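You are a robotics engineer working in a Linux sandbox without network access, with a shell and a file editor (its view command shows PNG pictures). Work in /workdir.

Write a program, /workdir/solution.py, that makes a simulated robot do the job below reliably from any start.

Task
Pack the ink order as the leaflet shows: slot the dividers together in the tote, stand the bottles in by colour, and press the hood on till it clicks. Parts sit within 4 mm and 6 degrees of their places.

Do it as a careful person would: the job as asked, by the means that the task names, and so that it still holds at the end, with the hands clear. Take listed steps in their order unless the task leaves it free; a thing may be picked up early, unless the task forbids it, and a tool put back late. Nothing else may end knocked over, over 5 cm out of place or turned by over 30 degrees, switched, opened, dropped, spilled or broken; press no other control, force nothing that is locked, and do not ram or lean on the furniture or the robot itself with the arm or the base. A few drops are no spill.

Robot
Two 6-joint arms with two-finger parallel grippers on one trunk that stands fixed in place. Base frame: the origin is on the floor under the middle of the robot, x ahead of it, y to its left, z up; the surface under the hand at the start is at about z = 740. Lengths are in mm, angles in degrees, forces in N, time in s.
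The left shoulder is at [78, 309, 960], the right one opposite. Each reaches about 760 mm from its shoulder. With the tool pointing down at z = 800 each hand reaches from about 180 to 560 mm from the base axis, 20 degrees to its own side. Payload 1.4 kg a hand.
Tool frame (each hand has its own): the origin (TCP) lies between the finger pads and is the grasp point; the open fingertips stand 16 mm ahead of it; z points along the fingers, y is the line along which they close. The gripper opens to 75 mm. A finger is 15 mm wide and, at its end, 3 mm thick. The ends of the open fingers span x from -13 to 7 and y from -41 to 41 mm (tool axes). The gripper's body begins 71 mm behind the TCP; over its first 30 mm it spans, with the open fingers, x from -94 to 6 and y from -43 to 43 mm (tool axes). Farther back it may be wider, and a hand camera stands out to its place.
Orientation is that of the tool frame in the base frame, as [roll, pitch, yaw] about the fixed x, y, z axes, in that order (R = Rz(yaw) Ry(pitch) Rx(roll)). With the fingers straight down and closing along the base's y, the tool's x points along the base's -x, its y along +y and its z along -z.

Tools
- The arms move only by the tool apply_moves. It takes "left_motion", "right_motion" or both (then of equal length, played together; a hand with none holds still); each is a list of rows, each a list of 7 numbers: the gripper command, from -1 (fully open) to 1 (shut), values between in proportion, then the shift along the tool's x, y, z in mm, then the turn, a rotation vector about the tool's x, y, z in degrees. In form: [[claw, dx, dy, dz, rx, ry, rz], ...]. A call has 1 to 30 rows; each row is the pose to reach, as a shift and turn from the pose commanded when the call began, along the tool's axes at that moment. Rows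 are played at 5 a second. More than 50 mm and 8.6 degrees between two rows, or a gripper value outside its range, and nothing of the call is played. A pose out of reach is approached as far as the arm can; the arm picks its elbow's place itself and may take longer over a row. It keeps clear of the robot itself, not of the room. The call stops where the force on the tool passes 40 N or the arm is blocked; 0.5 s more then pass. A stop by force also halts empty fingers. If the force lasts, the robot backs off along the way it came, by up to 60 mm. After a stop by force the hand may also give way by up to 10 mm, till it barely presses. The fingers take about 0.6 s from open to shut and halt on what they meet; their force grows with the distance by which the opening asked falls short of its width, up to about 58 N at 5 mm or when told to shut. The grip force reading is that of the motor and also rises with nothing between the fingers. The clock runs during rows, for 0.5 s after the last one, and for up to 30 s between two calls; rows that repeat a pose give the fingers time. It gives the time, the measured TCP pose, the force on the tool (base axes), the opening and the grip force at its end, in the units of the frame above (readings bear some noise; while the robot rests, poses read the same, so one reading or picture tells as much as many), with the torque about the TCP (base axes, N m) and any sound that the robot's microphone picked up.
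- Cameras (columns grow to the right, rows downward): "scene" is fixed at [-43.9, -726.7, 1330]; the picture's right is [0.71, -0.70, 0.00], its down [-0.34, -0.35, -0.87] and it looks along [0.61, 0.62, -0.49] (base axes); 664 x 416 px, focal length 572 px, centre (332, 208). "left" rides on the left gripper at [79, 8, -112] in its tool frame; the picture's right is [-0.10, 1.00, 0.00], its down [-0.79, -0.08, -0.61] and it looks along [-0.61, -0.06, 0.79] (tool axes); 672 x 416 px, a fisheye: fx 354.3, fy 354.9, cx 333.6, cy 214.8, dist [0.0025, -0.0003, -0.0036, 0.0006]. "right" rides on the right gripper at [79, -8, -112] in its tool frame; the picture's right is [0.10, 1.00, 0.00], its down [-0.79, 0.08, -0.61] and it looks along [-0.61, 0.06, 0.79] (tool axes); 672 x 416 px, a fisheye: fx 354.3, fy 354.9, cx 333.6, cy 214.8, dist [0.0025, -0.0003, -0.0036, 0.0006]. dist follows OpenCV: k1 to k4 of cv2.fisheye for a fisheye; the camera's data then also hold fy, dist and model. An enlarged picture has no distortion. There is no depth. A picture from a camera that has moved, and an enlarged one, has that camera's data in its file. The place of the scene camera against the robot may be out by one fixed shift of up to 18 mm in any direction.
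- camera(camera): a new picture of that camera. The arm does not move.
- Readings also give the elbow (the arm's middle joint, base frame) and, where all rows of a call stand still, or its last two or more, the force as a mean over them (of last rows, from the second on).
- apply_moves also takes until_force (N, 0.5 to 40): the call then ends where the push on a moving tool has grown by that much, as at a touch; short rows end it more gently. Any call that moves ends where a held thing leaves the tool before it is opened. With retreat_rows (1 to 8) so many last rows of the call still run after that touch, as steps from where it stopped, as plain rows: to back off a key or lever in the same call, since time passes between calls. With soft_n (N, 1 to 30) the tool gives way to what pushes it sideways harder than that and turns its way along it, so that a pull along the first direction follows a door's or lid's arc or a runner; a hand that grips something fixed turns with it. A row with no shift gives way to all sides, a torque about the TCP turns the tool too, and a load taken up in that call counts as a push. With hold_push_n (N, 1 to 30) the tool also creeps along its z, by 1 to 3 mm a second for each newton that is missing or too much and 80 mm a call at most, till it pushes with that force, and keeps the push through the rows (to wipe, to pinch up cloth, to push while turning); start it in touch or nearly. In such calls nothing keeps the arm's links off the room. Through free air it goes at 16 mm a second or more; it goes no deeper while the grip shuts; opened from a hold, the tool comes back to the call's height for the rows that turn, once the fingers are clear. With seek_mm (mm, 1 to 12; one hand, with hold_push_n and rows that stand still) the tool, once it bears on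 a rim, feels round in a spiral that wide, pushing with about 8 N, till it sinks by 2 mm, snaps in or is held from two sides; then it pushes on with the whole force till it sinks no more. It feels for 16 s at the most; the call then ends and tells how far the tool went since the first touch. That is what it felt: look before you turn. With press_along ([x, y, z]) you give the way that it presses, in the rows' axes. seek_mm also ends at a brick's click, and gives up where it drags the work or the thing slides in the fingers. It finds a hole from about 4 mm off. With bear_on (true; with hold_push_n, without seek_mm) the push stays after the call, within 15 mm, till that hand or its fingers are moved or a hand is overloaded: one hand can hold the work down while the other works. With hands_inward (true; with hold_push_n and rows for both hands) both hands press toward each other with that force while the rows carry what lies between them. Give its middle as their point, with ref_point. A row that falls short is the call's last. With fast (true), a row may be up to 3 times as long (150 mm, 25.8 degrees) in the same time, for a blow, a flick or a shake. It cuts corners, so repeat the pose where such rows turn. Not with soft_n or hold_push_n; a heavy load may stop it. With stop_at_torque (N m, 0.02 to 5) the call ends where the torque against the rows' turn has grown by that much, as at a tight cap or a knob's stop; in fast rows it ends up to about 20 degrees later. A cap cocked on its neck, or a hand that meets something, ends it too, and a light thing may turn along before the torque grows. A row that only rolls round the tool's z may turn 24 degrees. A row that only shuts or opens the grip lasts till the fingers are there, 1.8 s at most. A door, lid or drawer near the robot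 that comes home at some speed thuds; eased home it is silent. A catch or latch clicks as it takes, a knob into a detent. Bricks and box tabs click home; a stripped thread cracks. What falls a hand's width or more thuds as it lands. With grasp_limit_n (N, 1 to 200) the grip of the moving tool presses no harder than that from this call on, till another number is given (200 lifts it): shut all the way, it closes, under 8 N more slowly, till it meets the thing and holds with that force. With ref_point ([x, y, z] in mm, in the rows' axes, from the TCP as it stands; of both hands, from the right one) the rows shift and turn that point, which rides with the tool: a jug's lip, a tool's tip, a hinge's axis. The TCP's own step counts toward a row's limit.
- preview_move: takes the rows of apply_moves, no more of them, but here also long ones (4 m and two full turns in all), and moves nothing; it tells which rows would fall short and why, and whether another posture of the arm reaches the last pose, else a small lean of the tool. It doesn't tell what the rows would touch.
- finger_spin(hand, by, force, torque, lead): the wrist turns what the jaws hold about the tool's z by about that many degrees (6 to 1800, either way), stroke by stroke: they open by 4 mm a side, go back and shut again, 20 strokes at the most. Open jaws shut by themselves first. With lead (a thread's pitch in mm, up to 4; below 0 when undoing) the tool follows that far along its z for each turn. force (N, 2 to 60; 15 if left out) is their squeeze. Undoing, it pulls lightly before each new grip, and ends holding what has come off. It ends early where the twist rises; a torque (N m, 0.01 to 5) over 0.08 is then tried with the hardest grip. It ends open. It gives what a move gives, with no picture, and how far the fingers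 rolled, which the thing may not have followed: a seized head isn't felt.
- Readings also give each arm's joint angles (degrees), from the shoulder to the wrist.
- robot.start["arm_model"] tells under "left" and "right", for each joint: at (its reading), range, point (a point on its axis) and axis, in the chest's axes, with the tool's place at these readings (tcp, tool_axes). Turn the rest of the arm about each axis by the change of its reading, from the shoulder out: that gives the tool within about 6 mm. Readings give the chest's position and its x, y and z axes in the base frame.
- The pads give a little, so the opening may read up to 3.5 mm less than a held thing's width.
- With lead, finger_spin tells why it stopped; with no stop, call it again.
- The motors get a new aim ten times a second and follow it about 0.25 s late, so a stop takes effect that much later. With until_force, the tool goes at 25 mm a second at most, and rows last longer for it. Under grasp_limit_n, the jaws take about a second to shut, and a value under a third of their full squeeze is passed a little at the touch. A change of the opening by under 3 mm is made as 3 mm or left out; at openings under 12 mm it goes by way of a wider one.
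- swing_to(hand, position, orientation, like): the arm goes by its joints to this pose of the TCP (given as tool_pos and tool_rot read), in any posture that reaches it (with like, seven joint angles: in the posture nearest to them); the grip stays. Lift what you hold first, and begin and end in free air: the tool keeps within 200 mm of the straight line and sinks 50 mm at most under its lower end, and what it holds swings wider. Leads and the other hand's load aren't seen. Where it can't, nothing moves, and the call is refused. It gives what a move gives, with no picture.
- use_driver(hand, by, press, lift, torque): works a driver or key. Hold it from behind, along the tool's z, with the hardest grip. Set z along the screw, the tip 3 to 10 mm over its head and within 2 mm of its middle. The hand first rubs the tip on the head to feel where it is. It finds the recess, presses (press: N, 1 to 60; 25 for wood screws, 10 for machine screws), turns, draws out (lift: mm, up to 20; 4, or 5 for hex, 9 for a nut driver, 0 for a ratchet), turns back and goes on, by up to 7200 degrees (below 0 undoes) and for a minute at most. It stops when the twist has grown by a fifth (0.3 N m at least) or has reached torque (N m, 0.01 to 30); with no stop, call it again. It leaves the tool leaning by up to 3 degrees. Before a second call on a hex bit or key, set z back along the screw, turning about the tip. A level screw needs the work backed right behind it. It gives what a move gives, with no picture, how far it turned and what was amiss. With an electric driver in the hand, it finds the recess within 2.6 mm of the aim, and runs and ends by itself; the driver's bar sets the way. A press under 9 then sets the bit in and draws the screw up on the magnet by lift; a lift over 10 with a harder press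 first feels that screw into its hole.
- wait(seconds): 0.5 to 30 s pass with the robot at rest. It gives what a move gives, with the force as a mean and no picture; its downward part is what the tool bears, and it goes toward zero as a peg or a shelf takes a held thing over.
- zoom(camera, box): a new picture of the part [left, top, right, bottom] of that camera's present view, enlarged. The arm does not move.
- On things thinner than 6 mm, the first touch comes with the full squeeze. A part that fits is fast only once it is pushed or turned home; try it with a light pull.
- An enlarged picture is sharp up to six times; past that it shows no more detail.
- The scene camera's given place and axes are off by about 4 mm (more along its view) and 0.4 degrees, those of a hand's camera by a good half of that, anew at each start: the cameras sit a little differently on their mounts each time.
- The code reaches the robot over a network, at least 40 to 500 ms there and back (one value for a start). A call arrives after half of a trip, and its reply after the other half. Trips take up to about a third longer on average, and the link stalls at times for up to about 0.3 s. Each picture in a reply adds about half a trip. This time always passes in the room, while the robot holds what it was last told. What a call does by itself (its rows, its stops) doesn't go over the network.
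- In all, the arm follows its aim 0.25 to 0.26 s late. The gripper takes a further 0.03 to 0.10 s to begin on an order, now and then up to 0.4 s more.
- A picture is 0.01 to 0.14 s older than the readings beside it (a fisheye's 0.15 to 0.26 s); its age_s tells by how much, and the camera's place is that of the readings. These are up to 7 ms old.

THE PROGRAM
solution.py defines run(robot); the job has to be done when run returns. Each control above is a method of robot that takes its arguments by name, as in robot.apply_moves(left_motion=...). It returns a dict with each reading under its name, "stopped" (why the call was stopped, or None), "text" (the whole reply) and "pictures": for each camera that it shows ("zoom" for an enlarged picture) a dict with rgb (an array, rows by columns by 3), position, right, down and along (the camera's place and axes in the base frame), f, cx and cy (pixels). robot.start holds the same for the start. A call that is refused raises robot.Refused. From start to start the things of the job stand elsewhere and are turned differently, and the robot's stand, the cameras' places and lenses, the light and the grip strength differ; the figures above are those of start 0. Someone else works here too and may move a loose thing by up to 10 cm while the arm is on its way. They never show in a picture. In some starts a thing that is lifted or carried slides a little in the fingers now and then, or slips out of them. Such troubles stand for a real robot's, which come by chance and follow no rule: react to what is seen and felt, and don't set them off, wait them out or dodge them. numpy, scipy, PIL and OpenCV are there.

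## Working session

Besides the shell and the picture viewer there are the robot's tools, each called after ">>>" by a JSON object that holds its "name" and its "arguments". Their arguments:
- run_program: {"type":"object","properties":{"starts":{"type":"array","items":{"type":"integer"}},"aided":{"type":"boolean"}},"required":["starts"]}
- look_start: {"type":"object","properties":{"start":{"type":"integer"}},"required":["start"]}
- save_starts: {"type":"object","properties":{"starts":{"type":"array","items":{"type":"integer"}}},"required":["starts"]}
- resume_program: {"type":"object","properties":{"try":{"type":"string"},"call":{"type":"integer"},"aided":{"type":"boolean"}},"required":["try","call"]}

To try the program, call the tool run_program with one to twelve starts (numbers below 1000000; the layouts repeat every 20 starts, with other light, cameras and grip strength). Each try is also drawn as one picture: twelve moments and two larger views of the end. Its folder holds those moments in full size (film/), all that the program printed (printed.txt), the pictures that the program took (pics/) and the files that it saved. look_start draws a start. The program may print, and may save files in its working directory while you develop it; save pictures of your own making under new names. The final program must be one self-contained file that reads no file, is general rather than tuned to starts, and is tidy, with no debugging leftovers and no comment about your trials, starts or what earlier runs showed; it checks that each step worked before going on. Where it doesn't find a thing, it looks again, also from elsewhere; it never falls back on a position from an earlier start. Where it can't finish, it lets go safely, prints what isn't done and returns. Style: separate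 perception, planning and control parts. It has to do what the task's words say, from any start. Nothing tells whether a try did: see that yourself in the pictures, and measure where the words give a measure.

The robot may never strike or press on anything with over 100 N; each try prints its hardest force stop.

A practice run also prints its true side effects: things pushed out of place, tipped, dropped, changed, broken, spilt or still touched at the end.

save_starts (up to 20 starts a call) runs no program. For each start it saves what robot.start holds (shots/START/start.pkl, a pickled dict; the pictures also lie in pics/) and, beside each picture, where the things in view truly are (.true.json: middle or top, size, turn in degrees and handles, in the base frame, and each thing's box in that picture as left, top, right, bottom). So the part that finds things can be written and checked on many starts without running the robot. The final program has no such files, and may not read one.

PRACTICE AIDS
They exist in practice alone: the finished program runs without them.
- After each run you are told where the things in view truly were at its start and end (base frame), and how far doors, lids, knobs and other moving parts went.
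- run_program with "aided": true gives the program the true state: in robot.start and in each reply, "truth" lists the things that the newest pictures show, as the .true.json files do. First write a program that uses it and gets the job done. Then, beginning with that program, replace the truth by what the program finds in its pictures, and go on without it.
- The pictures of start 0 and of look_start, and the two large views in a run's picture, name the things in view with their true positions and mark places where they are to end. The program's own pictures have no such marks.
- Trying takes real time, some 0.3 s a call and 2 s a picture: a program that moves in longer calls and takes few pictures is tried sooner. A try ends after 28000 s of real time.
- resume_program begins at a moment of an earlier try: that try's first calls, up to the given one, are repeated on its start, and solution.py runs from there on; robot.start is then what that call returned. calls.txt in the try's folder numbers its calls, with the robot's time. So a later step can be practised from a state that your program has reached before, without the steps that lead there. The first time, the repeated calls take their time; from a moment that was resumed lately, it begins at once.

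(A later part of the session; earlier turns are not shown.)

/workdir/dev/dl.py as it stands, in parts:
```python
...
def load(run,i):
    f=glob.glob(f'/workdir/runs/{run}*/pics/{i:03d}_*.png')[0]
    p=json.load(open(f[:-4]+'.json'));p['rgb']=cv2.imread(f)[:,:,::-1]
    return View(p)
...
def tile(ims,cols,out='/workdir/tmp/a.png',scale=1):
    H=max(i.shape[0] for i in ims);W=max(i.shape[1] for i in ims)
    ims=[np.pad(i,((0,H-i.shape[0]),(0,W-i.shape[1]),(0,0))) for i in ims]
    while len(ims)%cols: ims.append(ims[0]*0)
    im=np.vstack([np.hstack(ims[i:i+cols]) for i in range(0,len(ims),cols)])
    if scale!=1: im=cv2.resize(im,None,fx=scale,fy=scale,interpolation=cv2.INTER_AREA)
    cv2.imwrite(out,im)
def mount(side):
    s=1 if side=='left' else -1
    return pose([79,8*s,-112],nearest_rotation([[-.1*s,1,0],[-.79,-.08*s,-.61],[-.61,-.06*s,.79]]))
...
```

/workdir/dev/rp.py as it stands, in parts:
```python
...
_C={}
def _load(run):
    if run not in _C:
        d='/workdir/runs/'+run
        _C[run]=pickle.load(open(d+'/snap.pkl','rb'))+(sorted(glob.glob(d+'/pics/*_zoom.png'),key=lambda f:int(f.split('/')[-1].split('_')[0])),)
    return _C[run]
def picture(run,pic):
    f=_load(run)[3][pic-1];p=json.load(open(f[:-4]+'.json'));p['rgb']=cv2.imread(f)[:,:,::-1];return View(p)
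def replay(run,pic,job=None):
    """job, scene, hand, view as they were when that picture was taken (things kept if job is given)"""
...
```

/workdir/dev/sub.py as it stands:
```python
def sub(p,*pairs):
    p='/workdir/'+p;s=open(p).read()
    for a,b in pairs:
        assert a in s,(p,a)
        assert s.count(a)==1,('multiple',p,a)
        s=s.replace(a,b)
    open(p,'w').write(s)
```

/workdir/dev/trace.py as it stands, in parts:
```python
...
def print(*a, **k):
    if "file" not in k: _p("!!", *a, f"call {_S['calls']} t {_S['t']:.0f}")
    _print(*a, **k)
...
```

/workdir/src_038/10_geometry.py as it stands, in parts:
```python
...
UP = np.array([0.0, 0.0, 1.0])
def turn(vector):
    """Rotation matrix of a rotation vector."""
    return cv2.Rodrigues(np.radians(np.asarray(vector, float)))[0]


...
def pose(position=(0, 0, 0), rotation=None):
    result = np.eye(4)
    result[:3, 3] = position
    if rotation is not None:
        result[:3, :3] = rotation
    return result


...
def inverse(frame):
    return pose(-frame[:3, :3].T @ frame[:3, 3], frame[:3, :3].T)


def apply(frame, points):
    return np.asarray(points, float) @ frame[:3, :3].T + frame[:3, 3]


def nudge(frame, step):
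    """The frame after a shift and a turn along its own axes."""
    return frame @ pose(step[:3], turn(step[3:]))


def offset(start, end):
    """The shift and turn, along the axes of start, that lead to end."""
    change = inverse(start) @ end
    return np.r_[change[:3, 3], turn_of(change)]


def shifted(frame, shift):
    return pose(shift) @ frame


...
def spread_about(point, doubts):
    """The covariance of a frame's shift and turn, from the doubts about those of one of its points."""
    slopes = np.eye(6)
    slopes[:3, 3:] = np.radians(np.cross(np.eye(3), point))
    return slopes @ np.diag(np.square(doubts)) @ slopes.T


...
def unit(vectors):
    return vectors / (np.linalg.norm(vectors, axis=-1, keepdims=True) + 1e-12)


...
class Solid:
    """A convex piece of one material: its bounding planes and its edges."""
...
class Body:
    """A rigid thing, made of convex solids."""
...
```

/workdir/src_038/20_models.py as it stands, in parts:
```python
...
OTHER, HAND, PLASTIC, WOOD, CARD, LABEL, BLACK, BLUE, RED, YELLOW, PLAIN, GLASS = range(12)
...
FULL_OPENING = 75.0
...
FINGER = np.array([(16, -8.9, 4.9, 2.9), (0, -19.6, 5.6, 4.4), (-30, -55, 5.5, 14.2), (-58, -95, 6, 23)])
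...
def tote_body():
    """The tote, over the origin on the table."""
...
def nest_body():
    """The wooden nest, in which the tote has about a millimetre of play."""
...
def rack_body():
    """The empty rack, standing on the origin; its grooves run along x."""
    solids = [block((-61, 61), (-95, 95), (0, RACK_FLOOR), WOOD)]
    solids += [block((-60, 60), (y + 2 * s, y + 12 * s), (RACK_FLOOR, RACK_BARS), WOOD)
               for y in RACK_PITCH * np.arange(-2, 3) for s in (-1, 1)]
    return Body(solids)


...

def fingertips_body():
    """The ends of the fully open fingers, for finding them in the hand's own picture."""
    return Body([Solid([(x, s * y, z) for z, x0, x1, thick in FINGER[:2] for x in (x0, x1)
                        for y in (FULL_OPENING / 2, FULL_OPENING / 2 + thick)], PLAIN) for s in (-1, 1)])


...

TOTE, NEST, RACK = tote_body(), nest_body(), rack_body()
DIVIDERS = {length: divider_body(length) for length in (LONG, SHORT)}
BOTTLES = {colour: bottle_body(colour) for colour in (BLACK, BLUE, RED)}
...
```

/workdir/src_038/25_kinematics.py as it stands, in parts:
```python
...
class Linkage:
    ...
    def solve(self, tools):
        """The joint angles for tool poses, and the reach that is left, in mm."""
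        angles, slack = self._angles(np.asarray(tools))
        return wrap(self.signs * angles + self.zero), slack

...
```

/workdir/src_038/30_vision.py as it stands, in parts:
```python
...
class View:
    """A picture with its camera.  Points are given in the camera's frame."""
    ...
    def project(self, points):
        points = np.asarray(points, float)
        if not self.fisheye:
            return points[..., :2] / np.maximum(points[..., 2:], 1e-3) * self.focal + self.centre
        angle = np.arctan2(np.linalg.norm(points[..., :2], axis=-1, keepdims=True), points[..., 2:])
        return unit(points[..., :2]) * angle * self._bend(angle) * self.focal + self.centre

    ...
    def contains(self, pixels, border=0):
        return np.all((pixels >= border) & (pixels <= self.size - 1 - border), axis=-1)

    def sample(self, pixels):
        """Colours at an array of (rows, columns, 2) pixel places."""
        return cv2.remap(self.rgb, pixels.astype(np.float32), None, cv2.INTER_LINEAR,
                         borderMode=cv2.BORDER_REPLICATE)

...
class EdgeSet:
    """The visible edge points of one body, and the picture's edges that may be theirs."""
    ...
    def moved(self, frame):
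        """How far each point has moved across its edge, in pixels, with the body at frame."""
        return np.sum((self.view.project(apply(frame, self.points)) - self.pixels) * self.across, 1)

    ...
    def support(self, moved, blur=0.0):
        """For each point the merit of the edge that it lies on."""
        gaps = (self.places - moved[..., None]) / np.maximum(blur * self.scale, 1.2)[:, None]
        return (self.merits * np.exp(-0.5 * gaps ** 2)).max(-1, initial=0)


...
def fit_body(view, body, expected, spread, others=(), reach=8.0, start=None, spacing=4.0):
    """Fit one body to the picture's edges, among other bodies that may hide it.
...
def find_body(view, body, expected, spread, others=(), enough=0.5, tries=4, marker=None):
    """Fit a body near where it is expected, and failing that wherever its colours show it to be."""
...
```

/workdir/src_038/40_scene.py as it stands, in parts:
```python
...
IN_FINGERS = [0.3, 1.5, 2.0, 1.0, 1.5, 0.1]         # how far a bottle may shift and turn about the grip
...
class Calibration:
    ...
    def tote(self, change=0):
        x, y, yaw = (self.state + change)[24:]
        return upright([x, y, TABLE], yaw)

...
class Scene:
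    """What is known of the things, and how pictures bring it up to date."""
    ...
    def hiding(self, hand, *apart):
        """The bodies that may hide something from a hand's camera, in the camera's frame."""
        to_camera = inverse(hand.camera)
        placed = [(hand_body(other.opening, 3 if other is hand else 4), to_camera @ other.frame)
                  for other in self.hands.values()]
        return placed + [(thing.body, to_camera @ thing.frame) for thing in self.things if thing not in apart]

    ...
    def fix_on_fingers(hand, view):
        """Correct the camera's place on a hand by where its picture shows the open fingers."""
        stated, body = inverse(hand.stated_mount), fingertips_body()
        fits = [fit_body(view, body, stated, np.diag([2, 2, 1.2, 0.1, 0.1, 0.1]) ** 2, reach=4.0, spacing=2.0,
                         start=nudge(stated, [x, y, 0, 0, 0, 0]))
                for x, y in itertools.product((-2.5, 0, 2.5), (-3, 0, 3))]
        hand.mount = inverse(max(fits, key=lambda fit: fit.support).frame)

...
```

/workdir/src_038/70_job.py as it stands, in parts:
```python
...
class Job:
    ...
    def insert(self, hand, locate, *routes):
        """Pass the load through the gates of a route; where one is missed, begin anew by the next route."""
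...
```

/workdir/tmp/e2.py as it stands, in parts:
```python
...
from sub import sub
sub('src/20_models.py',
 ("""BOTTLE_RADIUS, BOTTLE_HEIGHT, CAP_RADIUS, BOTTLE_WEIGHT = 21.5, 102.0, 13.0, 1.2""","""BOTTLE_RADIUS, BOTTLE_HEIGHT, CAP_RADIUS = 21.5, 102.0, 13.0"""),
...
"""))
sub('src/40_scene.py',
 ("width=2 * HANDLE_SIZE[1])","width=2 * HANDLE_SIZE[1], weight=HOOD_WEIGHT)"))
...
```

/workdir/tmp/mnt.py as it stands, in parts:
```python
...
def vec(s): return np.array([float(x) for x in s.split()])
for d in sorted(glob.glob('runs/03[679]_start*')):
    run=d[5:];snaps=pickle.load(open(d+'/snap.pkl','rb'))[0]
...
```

```bash
cd /workdir && export OMP_NUM_THREADS=1 && cat > tmp/finger7.py <<'E'
import sys;sys.path.insert(0,'/workdir/dev')
from dl import *
C=pickle.load(open('tmp/fingerpics.pkl','rb'))
def make(S,half=37.5):
    solids=[]
    for s in (-1,1):
        solids+=[Solid([(x,s*y,z) for z,x0,x1,t in pair for x in (x0,x1) for y in (half,half+t)],PLAIN,False) for pair in zip(S,S[1:])]
        line=np.array([(x1,s*(half+t),z) for z,x0,x1,t in S[::-1]]+[(S[0][2],s*half,S[0][0])]+[(x0,s*half,z) for z,x0,x1,t in S])
        solids[-1].edges=list(zip(line,line[1:]))
    return Body(solids)
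if __name__=='__main__':
    S=[(16,-8.9,4.9,2.9),(-12,-27.6,5.9,5.8),(-36,-44,5.6,16.5)]
    B=make(S);part=int(sys.argv[1]);out={}
    for i,(k,(m,vs)) in enumerate(sorted(C.items())):
        if i%2!=part: continue
        stated=inverse(m);r=[]
        for j in vs:
            v=View(j)
            fits=[fit_body(v,B,stated,np.diag([2.5,2.5,2.5,.1,.1,.1])**2,reach=4.0,spacing=2.0,start=nudge(stated,[x,y,0,0,0,0])) for x,y in itertools.product((-5,0,5),(-4,0,4))]
            f=max(fits,key=lambda f:f.support);r.append(np.r_[offset(stated,f.frame),f.support])
        out[k]=np.array(r)
    pickle.dump(out,open(f'tmp/finger7_{part}.pkl','wb'))
E
time (python tmp/finger7.py 0 & python tmp/finger7.py 1; wait)
cat > tmp/finger8.py <<'E'
import pickle,numpy as np,sys
np.set_printoptions(precision=1,suppress=True,linewidth=200)
n=sys.argv[1]
d={**pickle.load(open(f'tmp/{n}_0.pkl','rb')),**pickle.load(open(f'tmp/{n}_1.pkl','rb'))}
W=np.array([np.median(r,0) for r in d.values()]);print(W.mean(0).round(2).tolist(),W.std(0).round(2).tolist(),np.abs(W).max(0))
D=np.vstack([r[:1,:3]-np.median(r[:,:3],0) for r in d.values()]);print('first vs median',D.std(0).round(2).tolist(),np.abs(D).max(0), 'min support',min(r[:,-1].min() for r in d.values()))
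for k,r in sorted(d.items()):
    med=np.median(r[:,:3],0)
    if np.abs(r[:,:3]-med).max()>0.9: print(k,' | '.join('%s %.2f'%(x[:3],x[-1]) for x in r))
E
python tmp/finger8.py finger7
```

```text
[1.54, -0.12, -1.23, -0.01, -0.02, 0.0, 0.8] [2.2, 1.67, 2.39, 0.03, 0.0, 0.02, 0.03] [7.4 4.6 7.  0.1 0.  0.1 0.9]
first vs median [0.49, 0.27, 0.77] [3.8 2.4 6.3] min support 0.49471315780576647
('110', 'right') [-1.7  4.8  1.7] 0.69 | [ 2.   2.4 -4.3] 0.79 | [ 2.   2.4 -4.4] 0.82
('131', 'right') [ 4.1  1.6 -7. ] 0.79 | [-0.2  4.3  0.1] 0.52 | [ 4.1  1.5 -7. ] 0.83
('135', 'left') [ 0.1 -3.7 -0.7] 0.49 | [-4.  -2.2  5.7] 0.75 | [-3.  -2.5  3.1] 0.55
('150', 'right') [ 0.6  5.  -1.1] 0.66 | [ 4.   2.7 -6.2] 0.75 | [ 4.   2.8 -6.5] 0.74
('216', 'left') [ 3.6  3.2 -0.7] 0.58 | [ 7.3  1.4 -7. ] 0.80 | [ 7.4  1.5 -7. ] 0.76
('87', 'left') [ 2.  -0.6 -3. ] 0.58 | [ 2.7 -0.9 -5.1] 0.77 | [ 2.7 -0.9 -5.5] 0.79
real	0m23.629s
user	0m44.472s
sys	0m1.344s
```

```bash
cd /workdir && export OMP_NUM_THREADS=1 && cat > tmp/finger9.py <<'E'
import sys;sys.path.insert(0,'/workdir/dev')
from dl import *
C=pickle.load(open('tmp/fingerpics.pkl','rb'))
d={**pickle.load(open('tmp/finger7_0.pkl','rb')),**pickle.load(open('tmp/finger7_1.pkl','rb'))}
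P=dict(half=37.5,a0=-8.9,a1=4.9,at=2.9,bz=-12.,b0=-27.6,b1=5.9,bt=5.8,c0=-44.,c1=5.6,ct=16.5)
def line(P,s):
    h=P['half'];S=[(16,P['a0'],P['a1'],P['at']),(P['bz'],P['b0'],P['b1'],P['bt']),(-36,P['c0'],P['c1'],P['ct'])]
    L=np.array([(x1,s*(h+t),z) for z,x0,x1,t in S[::-1]]+[(S[0][2],s*h,16)]+[(x0,s*h,z) for z,x0,x1,t in S])
    pts=[];dirs=[]
    for (a,b),n in zip(zip(L,L[1:]),(14,14,1,6,16,10)):
        u=(np.arange(n)+.5)/n
        pts.append(a+np.outer(u,b-a));dirs.append(np.tile(unit(b-a),(n,1)))
    return np.vstack(pts),np.vstack(dirs)
def pts(P): return [np.vstack(x) for x in zip(line(P,-1),line(P,1))]
keys=['half','a0','a1','at','bz','b0','bt','c0','ct'];K=sorted(C)
X={k:d[k][np.argmax(d[k][:,-1]),:6].copy() for k in K}
views={k:[View(j) for j in C[k][1][:2]] for k in K}
for it in range(7):
    p,dr=pts(P);dp=[(pts({**P,q:P[q]+.01})[0]-p)/.01 for q in keys]
    H=np.eye(len(keys))*.5;g=np.zeros(len(keys));parts={};R=[]
    for k in K:
        T=nudge(inverse(C[k][0]),X[k]);Js=[];rs=[];ws=[]
        for v in views[k]:
            px=v.project(apply(T,p));n=unit(v.project(apply(T,p+.3*dr))-px)@np.array([[0,1.],[-1,0]])
            st=np.arange(-4,4.01,.5);prof=v.sample(px[:,None]+st[:,None]*n[:,None])
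            sl=np.linalg.norm(prof[:,2:]-prof[:,:-2],axis=2);j=np.clip(sl.argmax(1),2,sl.shape[1]-3);i=np.arange(len(j))
            win=np.array([sl[i,j+o] for o in range(-2,3)]);r=st[1:-1][j]+.5*(np.arange(-2,3)@win**2)/(win**2).sum(0)
            w=(sl[i,j]>8)*v.contains(px,6)/(1+(r/(1.0 if it<2 else .5))**2)**2
            f=lambda q,TT:np.sum((v.project(apply(TT,q))-px)*n,1)
            Js.append(np.array([f(p+.01*x,T)/.01 for x in dp]+[f(p,nudge(T,.01*e))/.01 for e in np.eye(6)]).T);rs.append(r);ws.append(w)
            R.append(np.where(w>.05,r,np.nan))
        J=np.vstack(Js);r=np.concatenate(rs);w=np.concatenate(ws)*.5
        A=(J.T*w)@J;b=(J.T*w)@r;m=len(keys);pr=np.diag(1/np.array([2.2,1.8,2.4,.15,.15,.15])**2)
        A[m:,m:]+=pr;b[m:]-=pr@X[k];Ai=np.linalg.inv(A[m:,m:])
        H+=A[:m,:m]-A[:m,m:]@Ai@A[m:,:m];g+=b[:m]-A[:m,m:]@Ai@b[m:];parts[k]=(Ai,A[m:,:m],b[m:])
    x=np.linalg.solve(H,g)
    for q,dx in zip(keys,x): P[q]+=dx
    for k in K: Ai,B,b=parts[k];X[k]+=Ai@(b-B@x)
    M=np.array(list(X.values()));print({q:round(float(v),2) for q,v in P.items()},M.mean(0),M.std(0),'rms',np.sqrt(np.nanmean(np.square(R))).round(3))
print(np.nanmean(R,0).reshape(2,-1))
for side in ('left','right'): print(side,np.mean([X[k] for k in K if k[1]==side],0))
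pickle.dump(X,open('tmp/finger9.pkl','wb'))
E
time python tmp/finger9.py
```

```text
{'half': 38.02, 'a0': -8.86, 'a1': 4.44, 'at': 2.57, 'bz': -12.97, 'b0': -29.42, 'b1': 5.9, 'bt': 6.3, 'c0': -44.07, 'c1': 5.6, 'ct': 16.26} [ 0.71 -0.13  0.33 -0.01 -0.    0.  ] [2.25 1.7  2.5  0.08 0.03 0.06] rms 0.538
{'half': 38.01, 'a0': -8.66, 'a1': 4.39, 'at': 2.59, 'bz': -13.16, 'b0': -29.61, 'b1': 5.9, 'bt': 6.5, 'c0': -43.92, 'c1': 5.6, 'ct': 16.38} [ 0.63 -0.13  0.29 -0.02 -0.    0.01] [2.26 1.7  2.53 0.09 0.03 0.07] rms 0.346
{'half': 37.97, 'a0': -8.38, 'a1': 4.68, 'at': 2.6, 'bz': -12.8, 'b0': -29.02, 'b1': 5.9, 'bt': 6.71, 'c0': -43.82, 'c1': 5.6, 'ct': 16.75} [ 0.4  -0.13  0.14 -0.01 -0.    0.01] [2.26 1.7  2.5  0.07 0.02 0.05] rms 0.278
{'half': 37.95, 'a0': -8.24, 'a1': 4.79, 'at': 2.61, 'bz': -12.65, 'b0': -28.79, 'b1': 5.9, 'bt': 6.8, 'c0': -43.85, 'c1': 5.6, 'ct': 16.91} [ 0.31 -0.13  0.08 -0.01 -0.    0.01] [2.26 1.7  2.48 0.07 0.02 0.04] rms 0.285
{'half': 37.94, 'a0': -8.13, 'a1': 4.86, 'at': 2.62, 'bz': -12.55, 'b0': -28.65, 'b1': 5.9, 'bt': 6.85, 'c0': -43.88, 'c1': 5.6, 'ct': 17.01} [ 0.25 -0.13  0.04 -0.01 -0.    0.01] [2.26 1.7  2.48 0.06 0.02 0.04] rms 0.286
{'half': 37.93, 'a0': -8.04, 'a1': 4.9, 'at': 2.63, 'bz': -12.48, 'b0': -28.56, 'b1': 5.9, 'bt': 6.89, 'c0': -43.89, 'c1': 5.6, 'ct': 17.08} [ 0.22 -0.13  0.01 -0.01 -0.    0.01] [2.25 1.7  2.47 0.06 0.02 0.04] rms 0.284
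{'half': 37.92, 'a0': -7.97, 'a1': 4.93, 'at': 2.63, 'bz': -12.43, 'b0': -28.5, 'b1': 5.9, 'bt': 6.91, 'c0': -43.89, 'c1': 5.6, 'ct': 17.12} [ 0.19 -0.13 -0.01 -0.01 -0.    0.01] [2.25 1.7  2.47 0.06 0.02 0.04] rms 0.284
[[-0.06 -0.05 -0.05 -0.05 -0.05 -0.05 -0.04 -0.03 -0.01 -0.01  0.    0.01  0.01 -0.06 -0.07 -0.   -0.02 -0.   -0.01 -0.02  0.   -0.01 -0.01 -0.04 -0.03 -0.05 -0.04
   0.02  0.11  0.08 -0.13 -0.14 -0.15 -0.13  0.22  0.4   0.36  0.23  0.13  0.   -0.08 -0.21 -0.33 -0.39 -0.33 -0.26 -0.18 -0.13 -0.04  0.03  0.12  0.17  0.22  0.25
   0.27  0.27  0.27  0.22  0.15 -0.01 -0.17]
 [-0.01 -0.01 -0.02 -0.02 -0.03 -0.03 -0.02 -0.01 -0.02 -0.02 -0.04 -0.02 -0.03  0.05  0.05 -0.04 -0.05 -0.03 -0.02 -0.01 -0.01 -0.    0.   -0.    0.03  0.04  0.04
  -0.02 -0.08 -0.07  0.09  0.11  0.11  0.08 -0.26 -0.46 -0.37 -0.3  -0.18 -0.07  0.05  0.16  0.27  0.32  0.25  0.18  0.11  0.04 -0.03 -0.09 -0.17 -0.24 -0.27 -0.28
  -0.29 -0.31 -0.28 -0.26 -0.19 -0.07  0.1 ]]
left [ 0.21 -0.26  0.57  0.    0.   -0.01]
right [ 0.17  0.   -0.58 -0.03 -0.    0.02]
real	0m4.103s
user	0m2.497s
sys	0m1.478s
```

```bash
cd /workdir && export OMP_NUM_THREADS=1 && cat > tmp/ed1.py <<'E'
import sys;sys.path.insert(0,'/workdir/dev')
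from sub import sub
sub('src/20_models.py',('''def fingertips_body():
    """The ends of the fully open fingers, for finding them in the hand's own picture."""
    return Body([Solid([(x, s * y, z) for z, x0, x1, thick in FINGER[:2] for x in (x0, x1)
                        for y in (FULL_OPENING / 2, FULL_OPENING / 2 + thick)], PLAIN) for s in (-1, 1)])
''','''def open_fingers_body():
    """The fully open fingers as the hand's own camera sees them; only their silhouette shows in every light."""
    inner, solids = 37.9, []
    sections = [(16, -8.0, 5.0, 40.5), (-12.4, -28.5, 5.9, 44.8), (-36, -43.9, 5.6, 55.0)]     # z, x from, x to, y
    for s in (-1, 1):
        solids += [Solid([(x, s * y, z) for z, x0, x1, outer in pair for x in (x0, x1) for y in (inner, outer)],
                         PLAIN, False) for pair in zip(sections, sections[1:])]
        line = np.array([*((x1, s * outer, z) for z, _, x1, outer in sections[::-1]), (5.0, s * inner, 16),
                         *((x0, s * inner, z) for z, x0, _, _ in sections)])
        solids[-1].edges = list(zip(line, line[1:]))
    return Body(solids)
'''))
E
python tmp/ed1.py && cat > tmp/finger10.py <<'E'
import sys;sys.path.insert(0,'/workdir/dev')
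from dl import *
C=pickle.load(open('tmp/fingerpics.pkl','rb'));X=pickle.load(open('tmp/finger9.pkl','rb'))
B=open_fingers_body();part=int(sys.argv[1]);out={};out2={}
sp=np.diag([2.3,1.8,2.5,.1,.1,.1])**2
for i,(k,(m,vs)) in enumerate(sorted(C.items())):
    if i%2!=part: continue
    stated=inverse(m);r=[];r2=[]
    for j in vs:
        v=View(j)
        f=find_body(v,B,stated,sp,enough=.7);r.append(np.r_[offset(stated,f.frame),f.support])
        fits=[fit_body(v,B,stated,sp,reach=4.0,spacing=2.0,start=nudge(stated,[*s,0,0,0])) for s in itertools.product((-4,0,4),repeat=3)]
        f=max(fits,key=lambda f:f.support);r2.append(np.r_[offset(stated,f.frame),f.support])
    out[k]=np.array(r);out2[k]=np.array(r2)
pickle.dump(out,open(f'tmp/fa_{part}.pkl','wb'));pickle.dump(out2,open(f'tmp/fb_{part}.pkl','wb'))
E
time (python tmp/finger10.py 0 & python tmp/finger10.py 1; wait); python tmp/finger8.py fa; python tmp/finger8.py fb
cat > tmp/finger11.py <<'E'
import pickle,numpy as np
L=lambda n:{**pickle.load(open(f'tmp/{n}_0.pkl','rb')),**pickle.load(open(f'tmp/{n}_1.pkl','rb'))}
o,n=L('finger2'),L('fb')
for side in ('right','left'):
    D=np.array([o[k][0,0,:3]-np.median(n[k][:,:3],0) for k in n if k[1]==side]);print(side,'old-new',D.mean(0).round(2),D.std(0).round(2),np.abs(D).max(0).round(1))
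print([(k,(o[k][0,0,:3]-np.median(n[k][:,:3],0)).round(1).tolist()) for k in n if np.linalg.norm(o[k][0,0,:3]-np.median(n[k][:,:3],0))>5.5])
E
python tmp/finger11.py
```

```text
[0.32, -0.11, -0.36, -0.01, -0.01, 0.0, 0.84] [2.27, 1.67, 2.52, 0.03, 0.01, 0.02, 0.03] [6.3 4.2 7.3 0.1 0.  0.1 0.9]
first vs median [0.04, 0.02, 0.07] [0.1 0.1 0.3] min support 0.5565071141381128
('59', 'left') [ 6.4 -3.3 -2.8] 0.81 | [ 2.6 -1.9  3.9] 0.63 | [ 6.3 -3.3 -2.6] 0.79
('85', 'right') [ 3.2  3.7 -3.9] 0.86 | [-0.8  2.2  2.5] 0.56 | [ 3.2  3.7 -3.9] 0.88
[0.32, -0.11, -0.37, -0.01, -0.01, 0.0, 0.84] [2.26, 1.67, 2.52, 0.03, 0.01, 0.02, 0.03] [6.3 4.2 7.2 0.1 0.  0.1 0.9]
first vs median [0.59, 0.32, 0.97] [ 7.7  4.3 12.4] min support 0.5039882221349212
('135', 'left') [ 2.4  2.1 -5.7] 0.50 | [-5.3 -2.3  6.7] 0.78 | [-5.4 -2.2  7. ] 0.80
('216', 'left') [2.6 3.  0. ] 0.60 | [ 6.2  1.4 -6.2] 0.85 | [ 6.2  1.4 -6.2] 0.81
('81', 'right') [ 4.9 -2.3 -7.3] 0.89 | [ 2.7 -3.4 -3.5] 0.58 | [ 4.8 -2.4 -7.2] 0.86
right old-new [-0.12  0.13  0.59] [1.67 0.95 2.56] [5.  2.4 7. ]
left old-new [ 0.44  0.05 -0.47] [1.41 0.83 2.06] [7.  5.4 7.3]
[(('119', 'left'), [-3.1, 1.7, 5.2]), (('126', 'left'), [-2.7, -2.4, 4.7]), (('135', 'left'), [4.3, 2.0, -7.3]), (('203', 'left'), [-2.8, -2.2, 4.5]), (('216', 'left'), [-3.0, 1.9, 6.4]), (('217', 'left'), [-2.5, 1.4, 5.2]), (('218', 'left'), [4.3, -1.4, -6.4]), (('59', 'left'), [-7.0, 5.4, 3.1]), (('87', 'left'), [-2.7, 1.5, 5.6]), (('101', 'right'), [-3.5, -1.9, 6.6]), (('121', 'right'), [-3.3, -1.8, 5.4]), (('131', 'right'), [-3.4, -1.7, 6.7]), (('134', 'right'), [-4.3, -2.0, 6.2]), (('150', 'right'), [-4.1, -1.8, 7.0]), (('201', 'right'), [-4.0, -2.1, 6.9]), (('242', 'right'), [-5.0, 1.2, -2.4]), (('68', 'right'), [-2.8, 2.3, 4.3]), (('76', 'right'), [-2.4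, 2.3, 5.2]), (('81', 'right'), [-3.3, -2.0, 6.8]), (('83', 'right'), [-3.1, 2.4, 5.8]), (('84', 'right'), [-2.7, 2.2, 5.2])]
real	1m19.794s
user	2m34.915s
sys	0m1.698s
```

```bash
cd /workdir && export OMP_NUM_THREADS=1 && cat > tmp/ed2.py <<'E'
import sys;sys.path.insert(0,'/workdir/dev')
from sub import sub
sub('src/40_scene.py',('''        stated, body = inverse(hand.stated_mount), fingertips_body()
        fits = [fit_body(view, body, stated, np.diag([2, 2, 1.2, 0.1, 0.1, 0.1]) ** 2, reach=4.0, spacing=2.0,
                         start=nudge(stated, [x, y, 0, 0, 0, 0]))
                for x, y in itertools.product((-2.5, 0, 2.5), (-3, 0, 3))]
''','''        fits = [find_body(view, OPEN_FINGERS, shifted(inverse(hand.stated_mount), [0, 0, depth]),
                          np.diag([2.5, 2, 2.5, 0.1, 0.1, 0.1]) ** 2, tries=1) for depth in range(-8, 9, 4)]
'''))
sub('src/20_models.py',('''TOTE, NEST, RACK = tote_body(), nest_body(), rack_body()
''','''TOTE, NEST, RACK, OPEN_FINGERS = tote_body(), nest_body(), rack_body(), open_fingers_body()
'''))
E
python tmp/ed2.py && cat > tmp/finger10.py <<'E'
import sys;sys.path.insert(0,'/workdir/dev')
from dl import *
C=pickle.load(open('tmp/fingerpics.pkl','rb'));part=int(sys.argv[1]);out={}
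class H: pass
for i,(k,(m,vs)) in enumerate(sorted(C.items())):
    if i%2!=part: continue
    r=[]
    for j in vs:
        v=View(j);h=H();h.stated_mount=m;Scene.fix_on_fingers(h,v)
        e=EdgeSet(v,[(OPEN_FINGERS,inverse(h.mount))],0,1.5)
        r.append(np.r_[offset(inverse(m),inverse(h.mount)),e.support(e.moved(inverse(h.mount))).mean()])
    out[k]=np.array(r)
pickle.dump(out,open(f'tmp/fb_{part}.pkl','wb'))
E
time (python tmp/finger10.py 0 & python tmp/finger10.py 1; wait); python tmp/finger8.py fb
```

```text
[0.32, -0.11, -0.35, -0.01, -0.01, 0.0, 0.84] [2.29, 1.67, 2.62, 0.03, 0.01, 0.02, 0.03] [6.4 4.3 7.5 0.1 0.  0.1 0.9]
first vs median [0.05, 0.02, 0.12] [0.2 0.1 0.5] min support 0.7280340514422078
real	0m50.288s
user	1m35.137s
sys	0m1.290s
```

```bash
cd /workdir && cat tmp/r242.py; sed -n 1,400p runs/037_start204/log.txt | grep -n "== take_bottle" | head -3; awk '/== take_bottle/{c++} c==2' runs/037_start204/log.txt | head -90 | cut -c1-190
```

```text
import sys;sys.path.insert(0,'/workdir/dev')
from rp import *
import rp
np.set_printoptions(precision=1,suppress=True,linewidth=200)
job,sc,hand,view=replay('039_start242',95)
hand.gripped=hand.load.place.copy()
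d='runs/038_start242'
calls=[l.split() for l in open(d+'/calls.txt')]
z=[int(c[0]) for c in calls if c[-1]=='zoom']
files=sorted(glob.glob(d+'/pics/*_zoom.png'),key=lambda f:int(f.split('/')[-1].split('_')[0]))
g0=hand.gripped.copy();ims=[]
for c,f in zip(z,files):
    if not 209<=c<=301: continue
    p=json.load(open(f[:-4]+'.json'));p['rgb']=cv2.imread(f)[:,:,::-1];v=View(p)
    hand.read=v.camera@inverse(hand.stated_mount);hand.joints=hand.linkage.solve(hand.read)[0]
    ok=sc.fix_on_tote(hand,v)
    b=hand.load;spread=spread_about(inverse(hand.gripped)[:3,3],IN_FINGERS)
    fits=[find_body(v,b.body,inverse(hand.mount)@hand.gripped@pose(-s*UP),spread,sc.hiding(hand,b),tries=1) for s in (0,5,10)]
    wide=find_body(v,b.body,inverse(hand.mount)@g0,spread_about(inverse(g0)[:3,3],[1,2,5,2,7,.1]),sc.hiding(hand,b),tries=3)
    sc.measure_held(hand,v)
    print(c,ok,'in tote',(inverse(sc.tote.frame)@b.frame)[:3,3],'vs grip',offset(g0,b.place),[round(x.support,2) for x in fits],'wide %.2f'%wide.support,offset(g0,hand.mount@wide.frame),flush=True)
    if c in (209,211,219,229,257,261,283,293):
        im=np.clip(255*(v.rgb[:,:,::-1]/np.percentile(v.rgb,98))**.7,0,255).astype(np.uint8).copy()
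        for fr,col in ((inverse(hand.mount)@b.place,(0,0,255)),(wide.frame,(0,255,0))):
            e=EdgeSet(v,[(b.body,fr),*sc.hiding(hand,b)],0,1.5,3.0)
            for q in e.pixels: cv2.circle(im,tuple(int(round(x)) for x in q*8),5,col,-1,cv2.LINE_AA,3)
        h,w=im.shape[:2];im=cv2.resize(im[int(h*.42):int(h*.92),int(w*.35):int(w*.67)],None,fx=2,fy=2,interpolation=cv2.INTER_CUBIC);cv2.putText(im,str(c),(3,20),0,.7,(0,255,255),2);ims.append(im)
cv2.imwrite('tmp/m.png',np.vstack([np.hstack(ims[i:i+4]) for i in range(0,len(ims),4)]))
== take_bottle done: black bottle in tote frame [-178.1 -303.6 -5.6 -0.0 0.0 -10.3] base [360.1 -358.5 734.4]
    play right c187 t336 n13 dq[-0.30 -14.87 -18.26 33.22 -0.27 -0.24] lag[0.35 -0.46 -1.21 -0.36 0.36 0.24] b115 z204.3 F[0 -0 -2] w25.1 
    play right c188 t343 n27 dq[44.50 64.13 -83.15 19.31 -3.38 -4.44] lag[0.28 -0.20 -0.02 -0.85 -0.25 -0.44] b32 z214.7 F[-3 -2 -2] w25.1 
    look right pic89 f301
      fit tote s0.59 n899 d[7.0 4.7 4.4 0.7 -0.4 0.2] 0.5s
      fit bottle s0.72 n129 d[2.9 0.3 0.1 -0.1 -1.8 0.0] 0.1s
      fit bottle s0.72 n129 d[2.9 0.2 5.2 -0.1 -1.9 0.0] 0.1s
      fit bottle s0.33 n138 d[2.4 0.3 -0.8 0.0 -1.5 -0.0] 0.1s
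  gate[0 0 0] land[-11.7 3.3 37.6 0.2 3.1 0.0]
    play right c190 t345 n6 dq[-0.08 3.23 0.46 -2.93 0.06 -0.95] lag[0.10 0.65 -0.76 -0.59 0.06 -0.58] b33 z181.9 F[2 1 -0] w25.1 
   step want[-0.00 3.73 -0.00 -2.25 -0.00 -1.08] got[-0.08 3.23 0.46 -2.93 0.06 -0.95]
    look right pic90 f301
      fit tote s0.61 n817 d[0.8 -0.8 1.7 -0.1 -0.0 0.1] 0.5s
      fit bottle s0.73 n127 d[2.6 0.3 -0.0 -0.1 -1.6 0.0] 0.1s
      fit bottle s0.72 n128 d[2.7 0.3 5.0 -0.1 -1.7 0.0] 0.1s
      fit bottle s0.32 n138 d[-0.2 0.3 0.8 0.0 0.2 0.0] 0.1s
  gate[0 0 0] land[1.8 0.1 7.8 -0.8 1.1 0.8]
    play right c192 t349 n8 dq[0.03 0.01 -0.14 0.38 2.64 5.25] lag[-0.01 -0.40 -0.16 -1.03 0.18 0.63] b32 z180.7 F[0 -0 -0] w25.1 
   step want[-0.00 -0.00 -0.00 -0.00 2.30 5.44] got[0.03 0.01 -0.14 0.38 2.64 5.25]
    look right pic91 f301
      fit tote s0.62 n869 d[-0.3 -0.0 0.8 -0.2 -0.1 0.1] 0.5s
      fit bottle s0.73 n128 d[2.7 0.4 -0.1 0.0 -1.7 0.0] 0.1s
      fit bottle s0.73 n128 d[2.8 0.3 5.0 0.0 -1.7 0.0] 0.1s
      fit bottle s0.34 n132 d[1.3 0.5 -0.7 0.2 -0.8 -0.0] 0.1s
  gate[0 0 0] land[-0.1 -1.6 7.7 0.2 1.3 -4.9]
    play right c194 t351 n3 dq[0.06 -0.05 0.19 -0.12 0.04 0.96] lag[-0.04 -0.34 -0.49 -0.53 -0.08 0.43] b33 z180.2 F[2 1 -1] w25.1 
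   step want[-0.00 -0.00 -0.00 -0.00 -0.00 0.87] got[0.06 -0.05 0.19 -0.12 0.04 0.96]
    look right pic92 f301
      fit tote s0.62 n856 d[-0.2 0.4 0.7 -0.1 0.0 0.2] 0.5s
      fit bottle s0.73 n127 d[2.7 0.4 -0.0 0.0 -1.6 0.0] 0.1s
      fit bottle s0.73 n127 d[2.8 0.4 5.0 0.0 -1.7 0.0] 0.1s
      fit bottle s0.42 n126 d[-3.4 0.5 -8.1 0.2 1.8 -0.0] 0.1s
  gate[0 0 0] land[0.1 0.1 7.2 0.7 1.3 -5.7]
    play right c196 t353 n3 dq[0.09 0.72 0.07 0.01 -0.01 -0.01] lag[-0.07 1.00 -0.37 -0.66 -0.03 0.02] b33 z172.8 F[-1 -0 -1] w25.1 
   step want[0.00 1.46 0.00 0.00 0.00 0.00] got[0.09 0.72 0.07 0.01 -0.01 -0.01]
    look right pic93 f301
      fit tote s0.62 n858 d[-0.3 0.8 0.1 -0.1 0.0 0.3] 0.4s
      fit bottle s0.73 n127 d[2.7 0.4 -0.0 -0.0 -1.6 0.0] 0.1s
      fit bottle s0.73 n128 d[2.7 0.4 5.0 -0.0 -1.7 0.0] 0.1s
      fit bottle s0.35 n121 d[0.3 0.4 -0.3 0.1 -0.2 0.0] 0.1s
  gate[0 0 0] land[-0.2 0.2 0.2 0.7 1.4 -5.7]
    play right c198 t355 n2 dq[0.01 0.41 -0.13 0.12 -0.05 -0.07] lag[0.01 0.59 -0.17 -0.74 0.01 0.08] b33 z169.9 F[-1 -1 -1] w25.1 
   step want[0.00 0.74 0.00 0.00 0.00 0.00] got[0.01 0.41 -0.13 0.12 -0.05 -0.07]
    look right pic94 f301
      fit tote s0.63 n861 d[0.4 0.3 0.6 -0.1 -0.1 0.3] 0.5s
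      fit bottle s0.73 n124 d[2.6 0.4 -0.0 -0.0 -1.5 0.0] 0.1s
      fit bottle s0.73 n123 d[2.6 0.4 5.0 -0.0 -1.6 0.0] 0.1s
      fit bottle s0.35 n117 d[1.1 0.3 -0.6 0.0 -0.7 0.0] 0.1s
  gate[0 0 0] land[-0.5 0.4 -3.3 0.7 1.5 -5.6]
  enter True
== set_bottle call 199 t 355
    play right c200 t360 n17 dq[0.54 -1.13 16.35 -17.23 1.00 -0.30] lag[0.03 0.16 0.64 -1.34 0.02 -0.29] b49 z110.8 F[1 -0 0] w25.1 
    look right pic95 f301
      fit tote s0.59 n775 d[-0.6 -0.1 0.4 0.1 -0.4 0.2] 0.4s
      fit bottle s0.63 n43 d[-0.2 -0.8 -0.1 -0.4 0.1 -0.0] 0.0s
      fit bottle s0.63 n44 d[-1.5 -0.6 4.6 -0.3 1.0 0.0] 0.1s
      fit bottle s0.20 n46 d[1.2 0.2 2.1 -0.1 -0.8 0.0] 0.1s
  gate[0 0 0] land[-5.2 -0.3 9.1 -0.5 3.5 0.1]
    play right c202 t362 n3 dq[-0.07 0.76 0.01 -0.96 0.05 0.36] lag[0.08 0.01 -0.31 -1.20 -0.07 0.36] b49 z104.8 F[0 0 -1] w25.1 
   step want[-0.00 0.52 -0.00 -1.10 -0.00 0.23] got[-0.07 0.76 0.01 -0.96 0.05 0.36]
    look right pic96 f301
      fit tote s0.60 n684 d[0.2 -0.5 0.8 -0.1 0.1 -0.2] 0.4s
      fit bottle s0.66 n40 d[-0.3 -0.7 0.3 -0.5 0.2 -0.0] 0.0s
      fit bottle s0.65 n41 d[-0.3 -0.8 5.2 -0.6 0.2 0.0] 0.1s
      fit bottle s0.17 n36 d[-0.3 0.4 3.3 0.1 0.3 0.0] 0.1s
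  gate[0 0 0] land[0.3 -0.2 3.3 -0.5 2.0 -0.2]
    play right c204 t365 n2 dq[-0.04 -0.02 0.03 -0.01 -0.01 0.13] lag[0.06 -0.37 -0.34 -0.66 -0.01 0.54] b49 z104.6 F[-0 0 -2] w25.1 
   step want[-0.00 -0.00 -0.00 -0.00 -0.00 0.18] got[-0.04 -0.02 0.03 -0.01 -0.01 0.13]
    look right pic97 f301
      fit tote s0.60 n693 d[-0.3 -0.4 0.6 -0.0 0.1 -0.1] 0.5s
      fit bottle s0.66 n40 d[-0.2 -0.7 0.0 -0.5 0.1 -0.0] 0.0s
      fit bottle s0.65 n41 d[-1.8 -0.9 4.8 -0.6 1.2 -0.0] 0.0s
      fit bottle s0.18 n34 d[0.6 0.2 2.4 -0.1 -0.3 0.0] 0.1s
  gate[0 0 0] land[-1.2 -0.3 3.1 -0.5 3.0 -0.2]
    play right c206 t366 n2 dq[-0.06 -0.01 0.03 -0.02 -0.02 0.12] lag[0.08 -0.38 -0.33 -1.35 -0.01 0.56] b49 z104.4 F[-0 -1 -1] w25.1 
   step want[-0.00 -0.00 -0.00 -0.32 -0.00 0.19] got[-0.06 -0.01 0.03 -0.02 -0.02 0.12]
    look right pic98 f301
      fit tote s0.61 n694 d[-0.2 -0.5 0.5 -0.0 0.1 -0.1] 0.4s
      fit bottle s0.66 n40 d[0.1 -0.5 0.3 -0.3 -0.1 -0.0] 0.0s
      fit bottle s0.62 n40 d[0.1 -0.7 5.2 -0.5 -0.0 0.0] 0.1s
      fit bottle s0.16 n34 d[0.4 0.3 3.1 0.0 -0.2 0.0] 0.1s
  gate[0 0 0] land[0.6 0.2 3.4 -0.2 1.7 -0.3]
    play right c208 t368 n2 dq[-0.01 0.18 -0.14 0.15 0.04 -0.09] lag[0.03 0.52 -0.17 -0.82 -0.06 0.10] b49 z103.3 F[-0 -1 -1] w25.1 
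   step want[0.00 0.45 0.00 0.00 0.00 0.00] got[-0.01 0.18 -0.14 0.15 0.04 -0.09]
    look right pic99 f301
      fit tote s0.61 n707 d[-0.4 -0.9 0.5 -0.2 0.2 0.0] 0.4s
      fit bottle s0.67 n39 d[1.2 0.2 0.1 -0.0 -0.7 0.0] 0.0s
      fit bottle s0.65 n41 d[-0.3 -0.9 4.9 -0.6 0.2 0.0] 0.0s
      fit bottle s0.19 n35 d[0.2 0.4 3.0 -0.1 -0.1 0.0] 0.0s
  gate[0 0 0] land[0.4 -0.2 2.3 -0.5 2.0 -0.3]
```

```bash
cd /workdir && export OMP_NUM_THREADS=1 && cat > tmp/swing.py <<'E'
import sys;sys.path.insert(0,'/workdir/dev')
from rp import *
import rp as _r
part=int(sys.argv[1]);out=[]
runs=sorted(d[5:] for d in glob.glob('runs/03[679]_start*'))
for run in runs[part::2]:
    snaps=_r._load(run)[0];g=None;prev=None;n=0
    for p in sorted(snaps):
        side,s=snaps[p];held=[t for t in s['things'] if t[3]==side and 'bottle' in t[0]]
        if not held: g=None;continue
        job,sc,hand,v=replay(run,p);b=hand.load
        if g is None: g=b.place.copy();n=0
        n+=1
        if n>2 and n%3: continue
        piv=inverse(g)[:3,3];ax=inverse(g)[:3,1];spread=spread_about(piv,IN_FINGERS);hid=sc.hiding(hand,b);r=[]
        for sw in (0,-4.5,4.5):
            f=max((find_body(v,b.body,inverse(hand.mount)@pose(rotation=turn([0,sw,0]))@g@pose(-sl*UP),spread,hid,tries=1) for sl in (0,5,10)),key=lambda f:f.worth)
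            r.append(np.r_[offset(g,hand.mount@f.frame),f.support,f.points,f.worth])
        out.append((run,p,n,b.colour,(inverse(sc.tote.frame)@b.frame)[2,3],np.array(r)))
    _r._C.clear();pickle.dump(out,open(f'tmp/swing_{part}.pkl','wb'))
E
(timeout 3000 python tmp/swing.py 0 > tmp/sw0.txt 2>&1 & timeout 3000 python tmp/swing.py 1 > tmp/sw1.txt 2>&1; wait); cat tmp/sw0.txt tmp/sw1.txt
```

```text
(no output)
```

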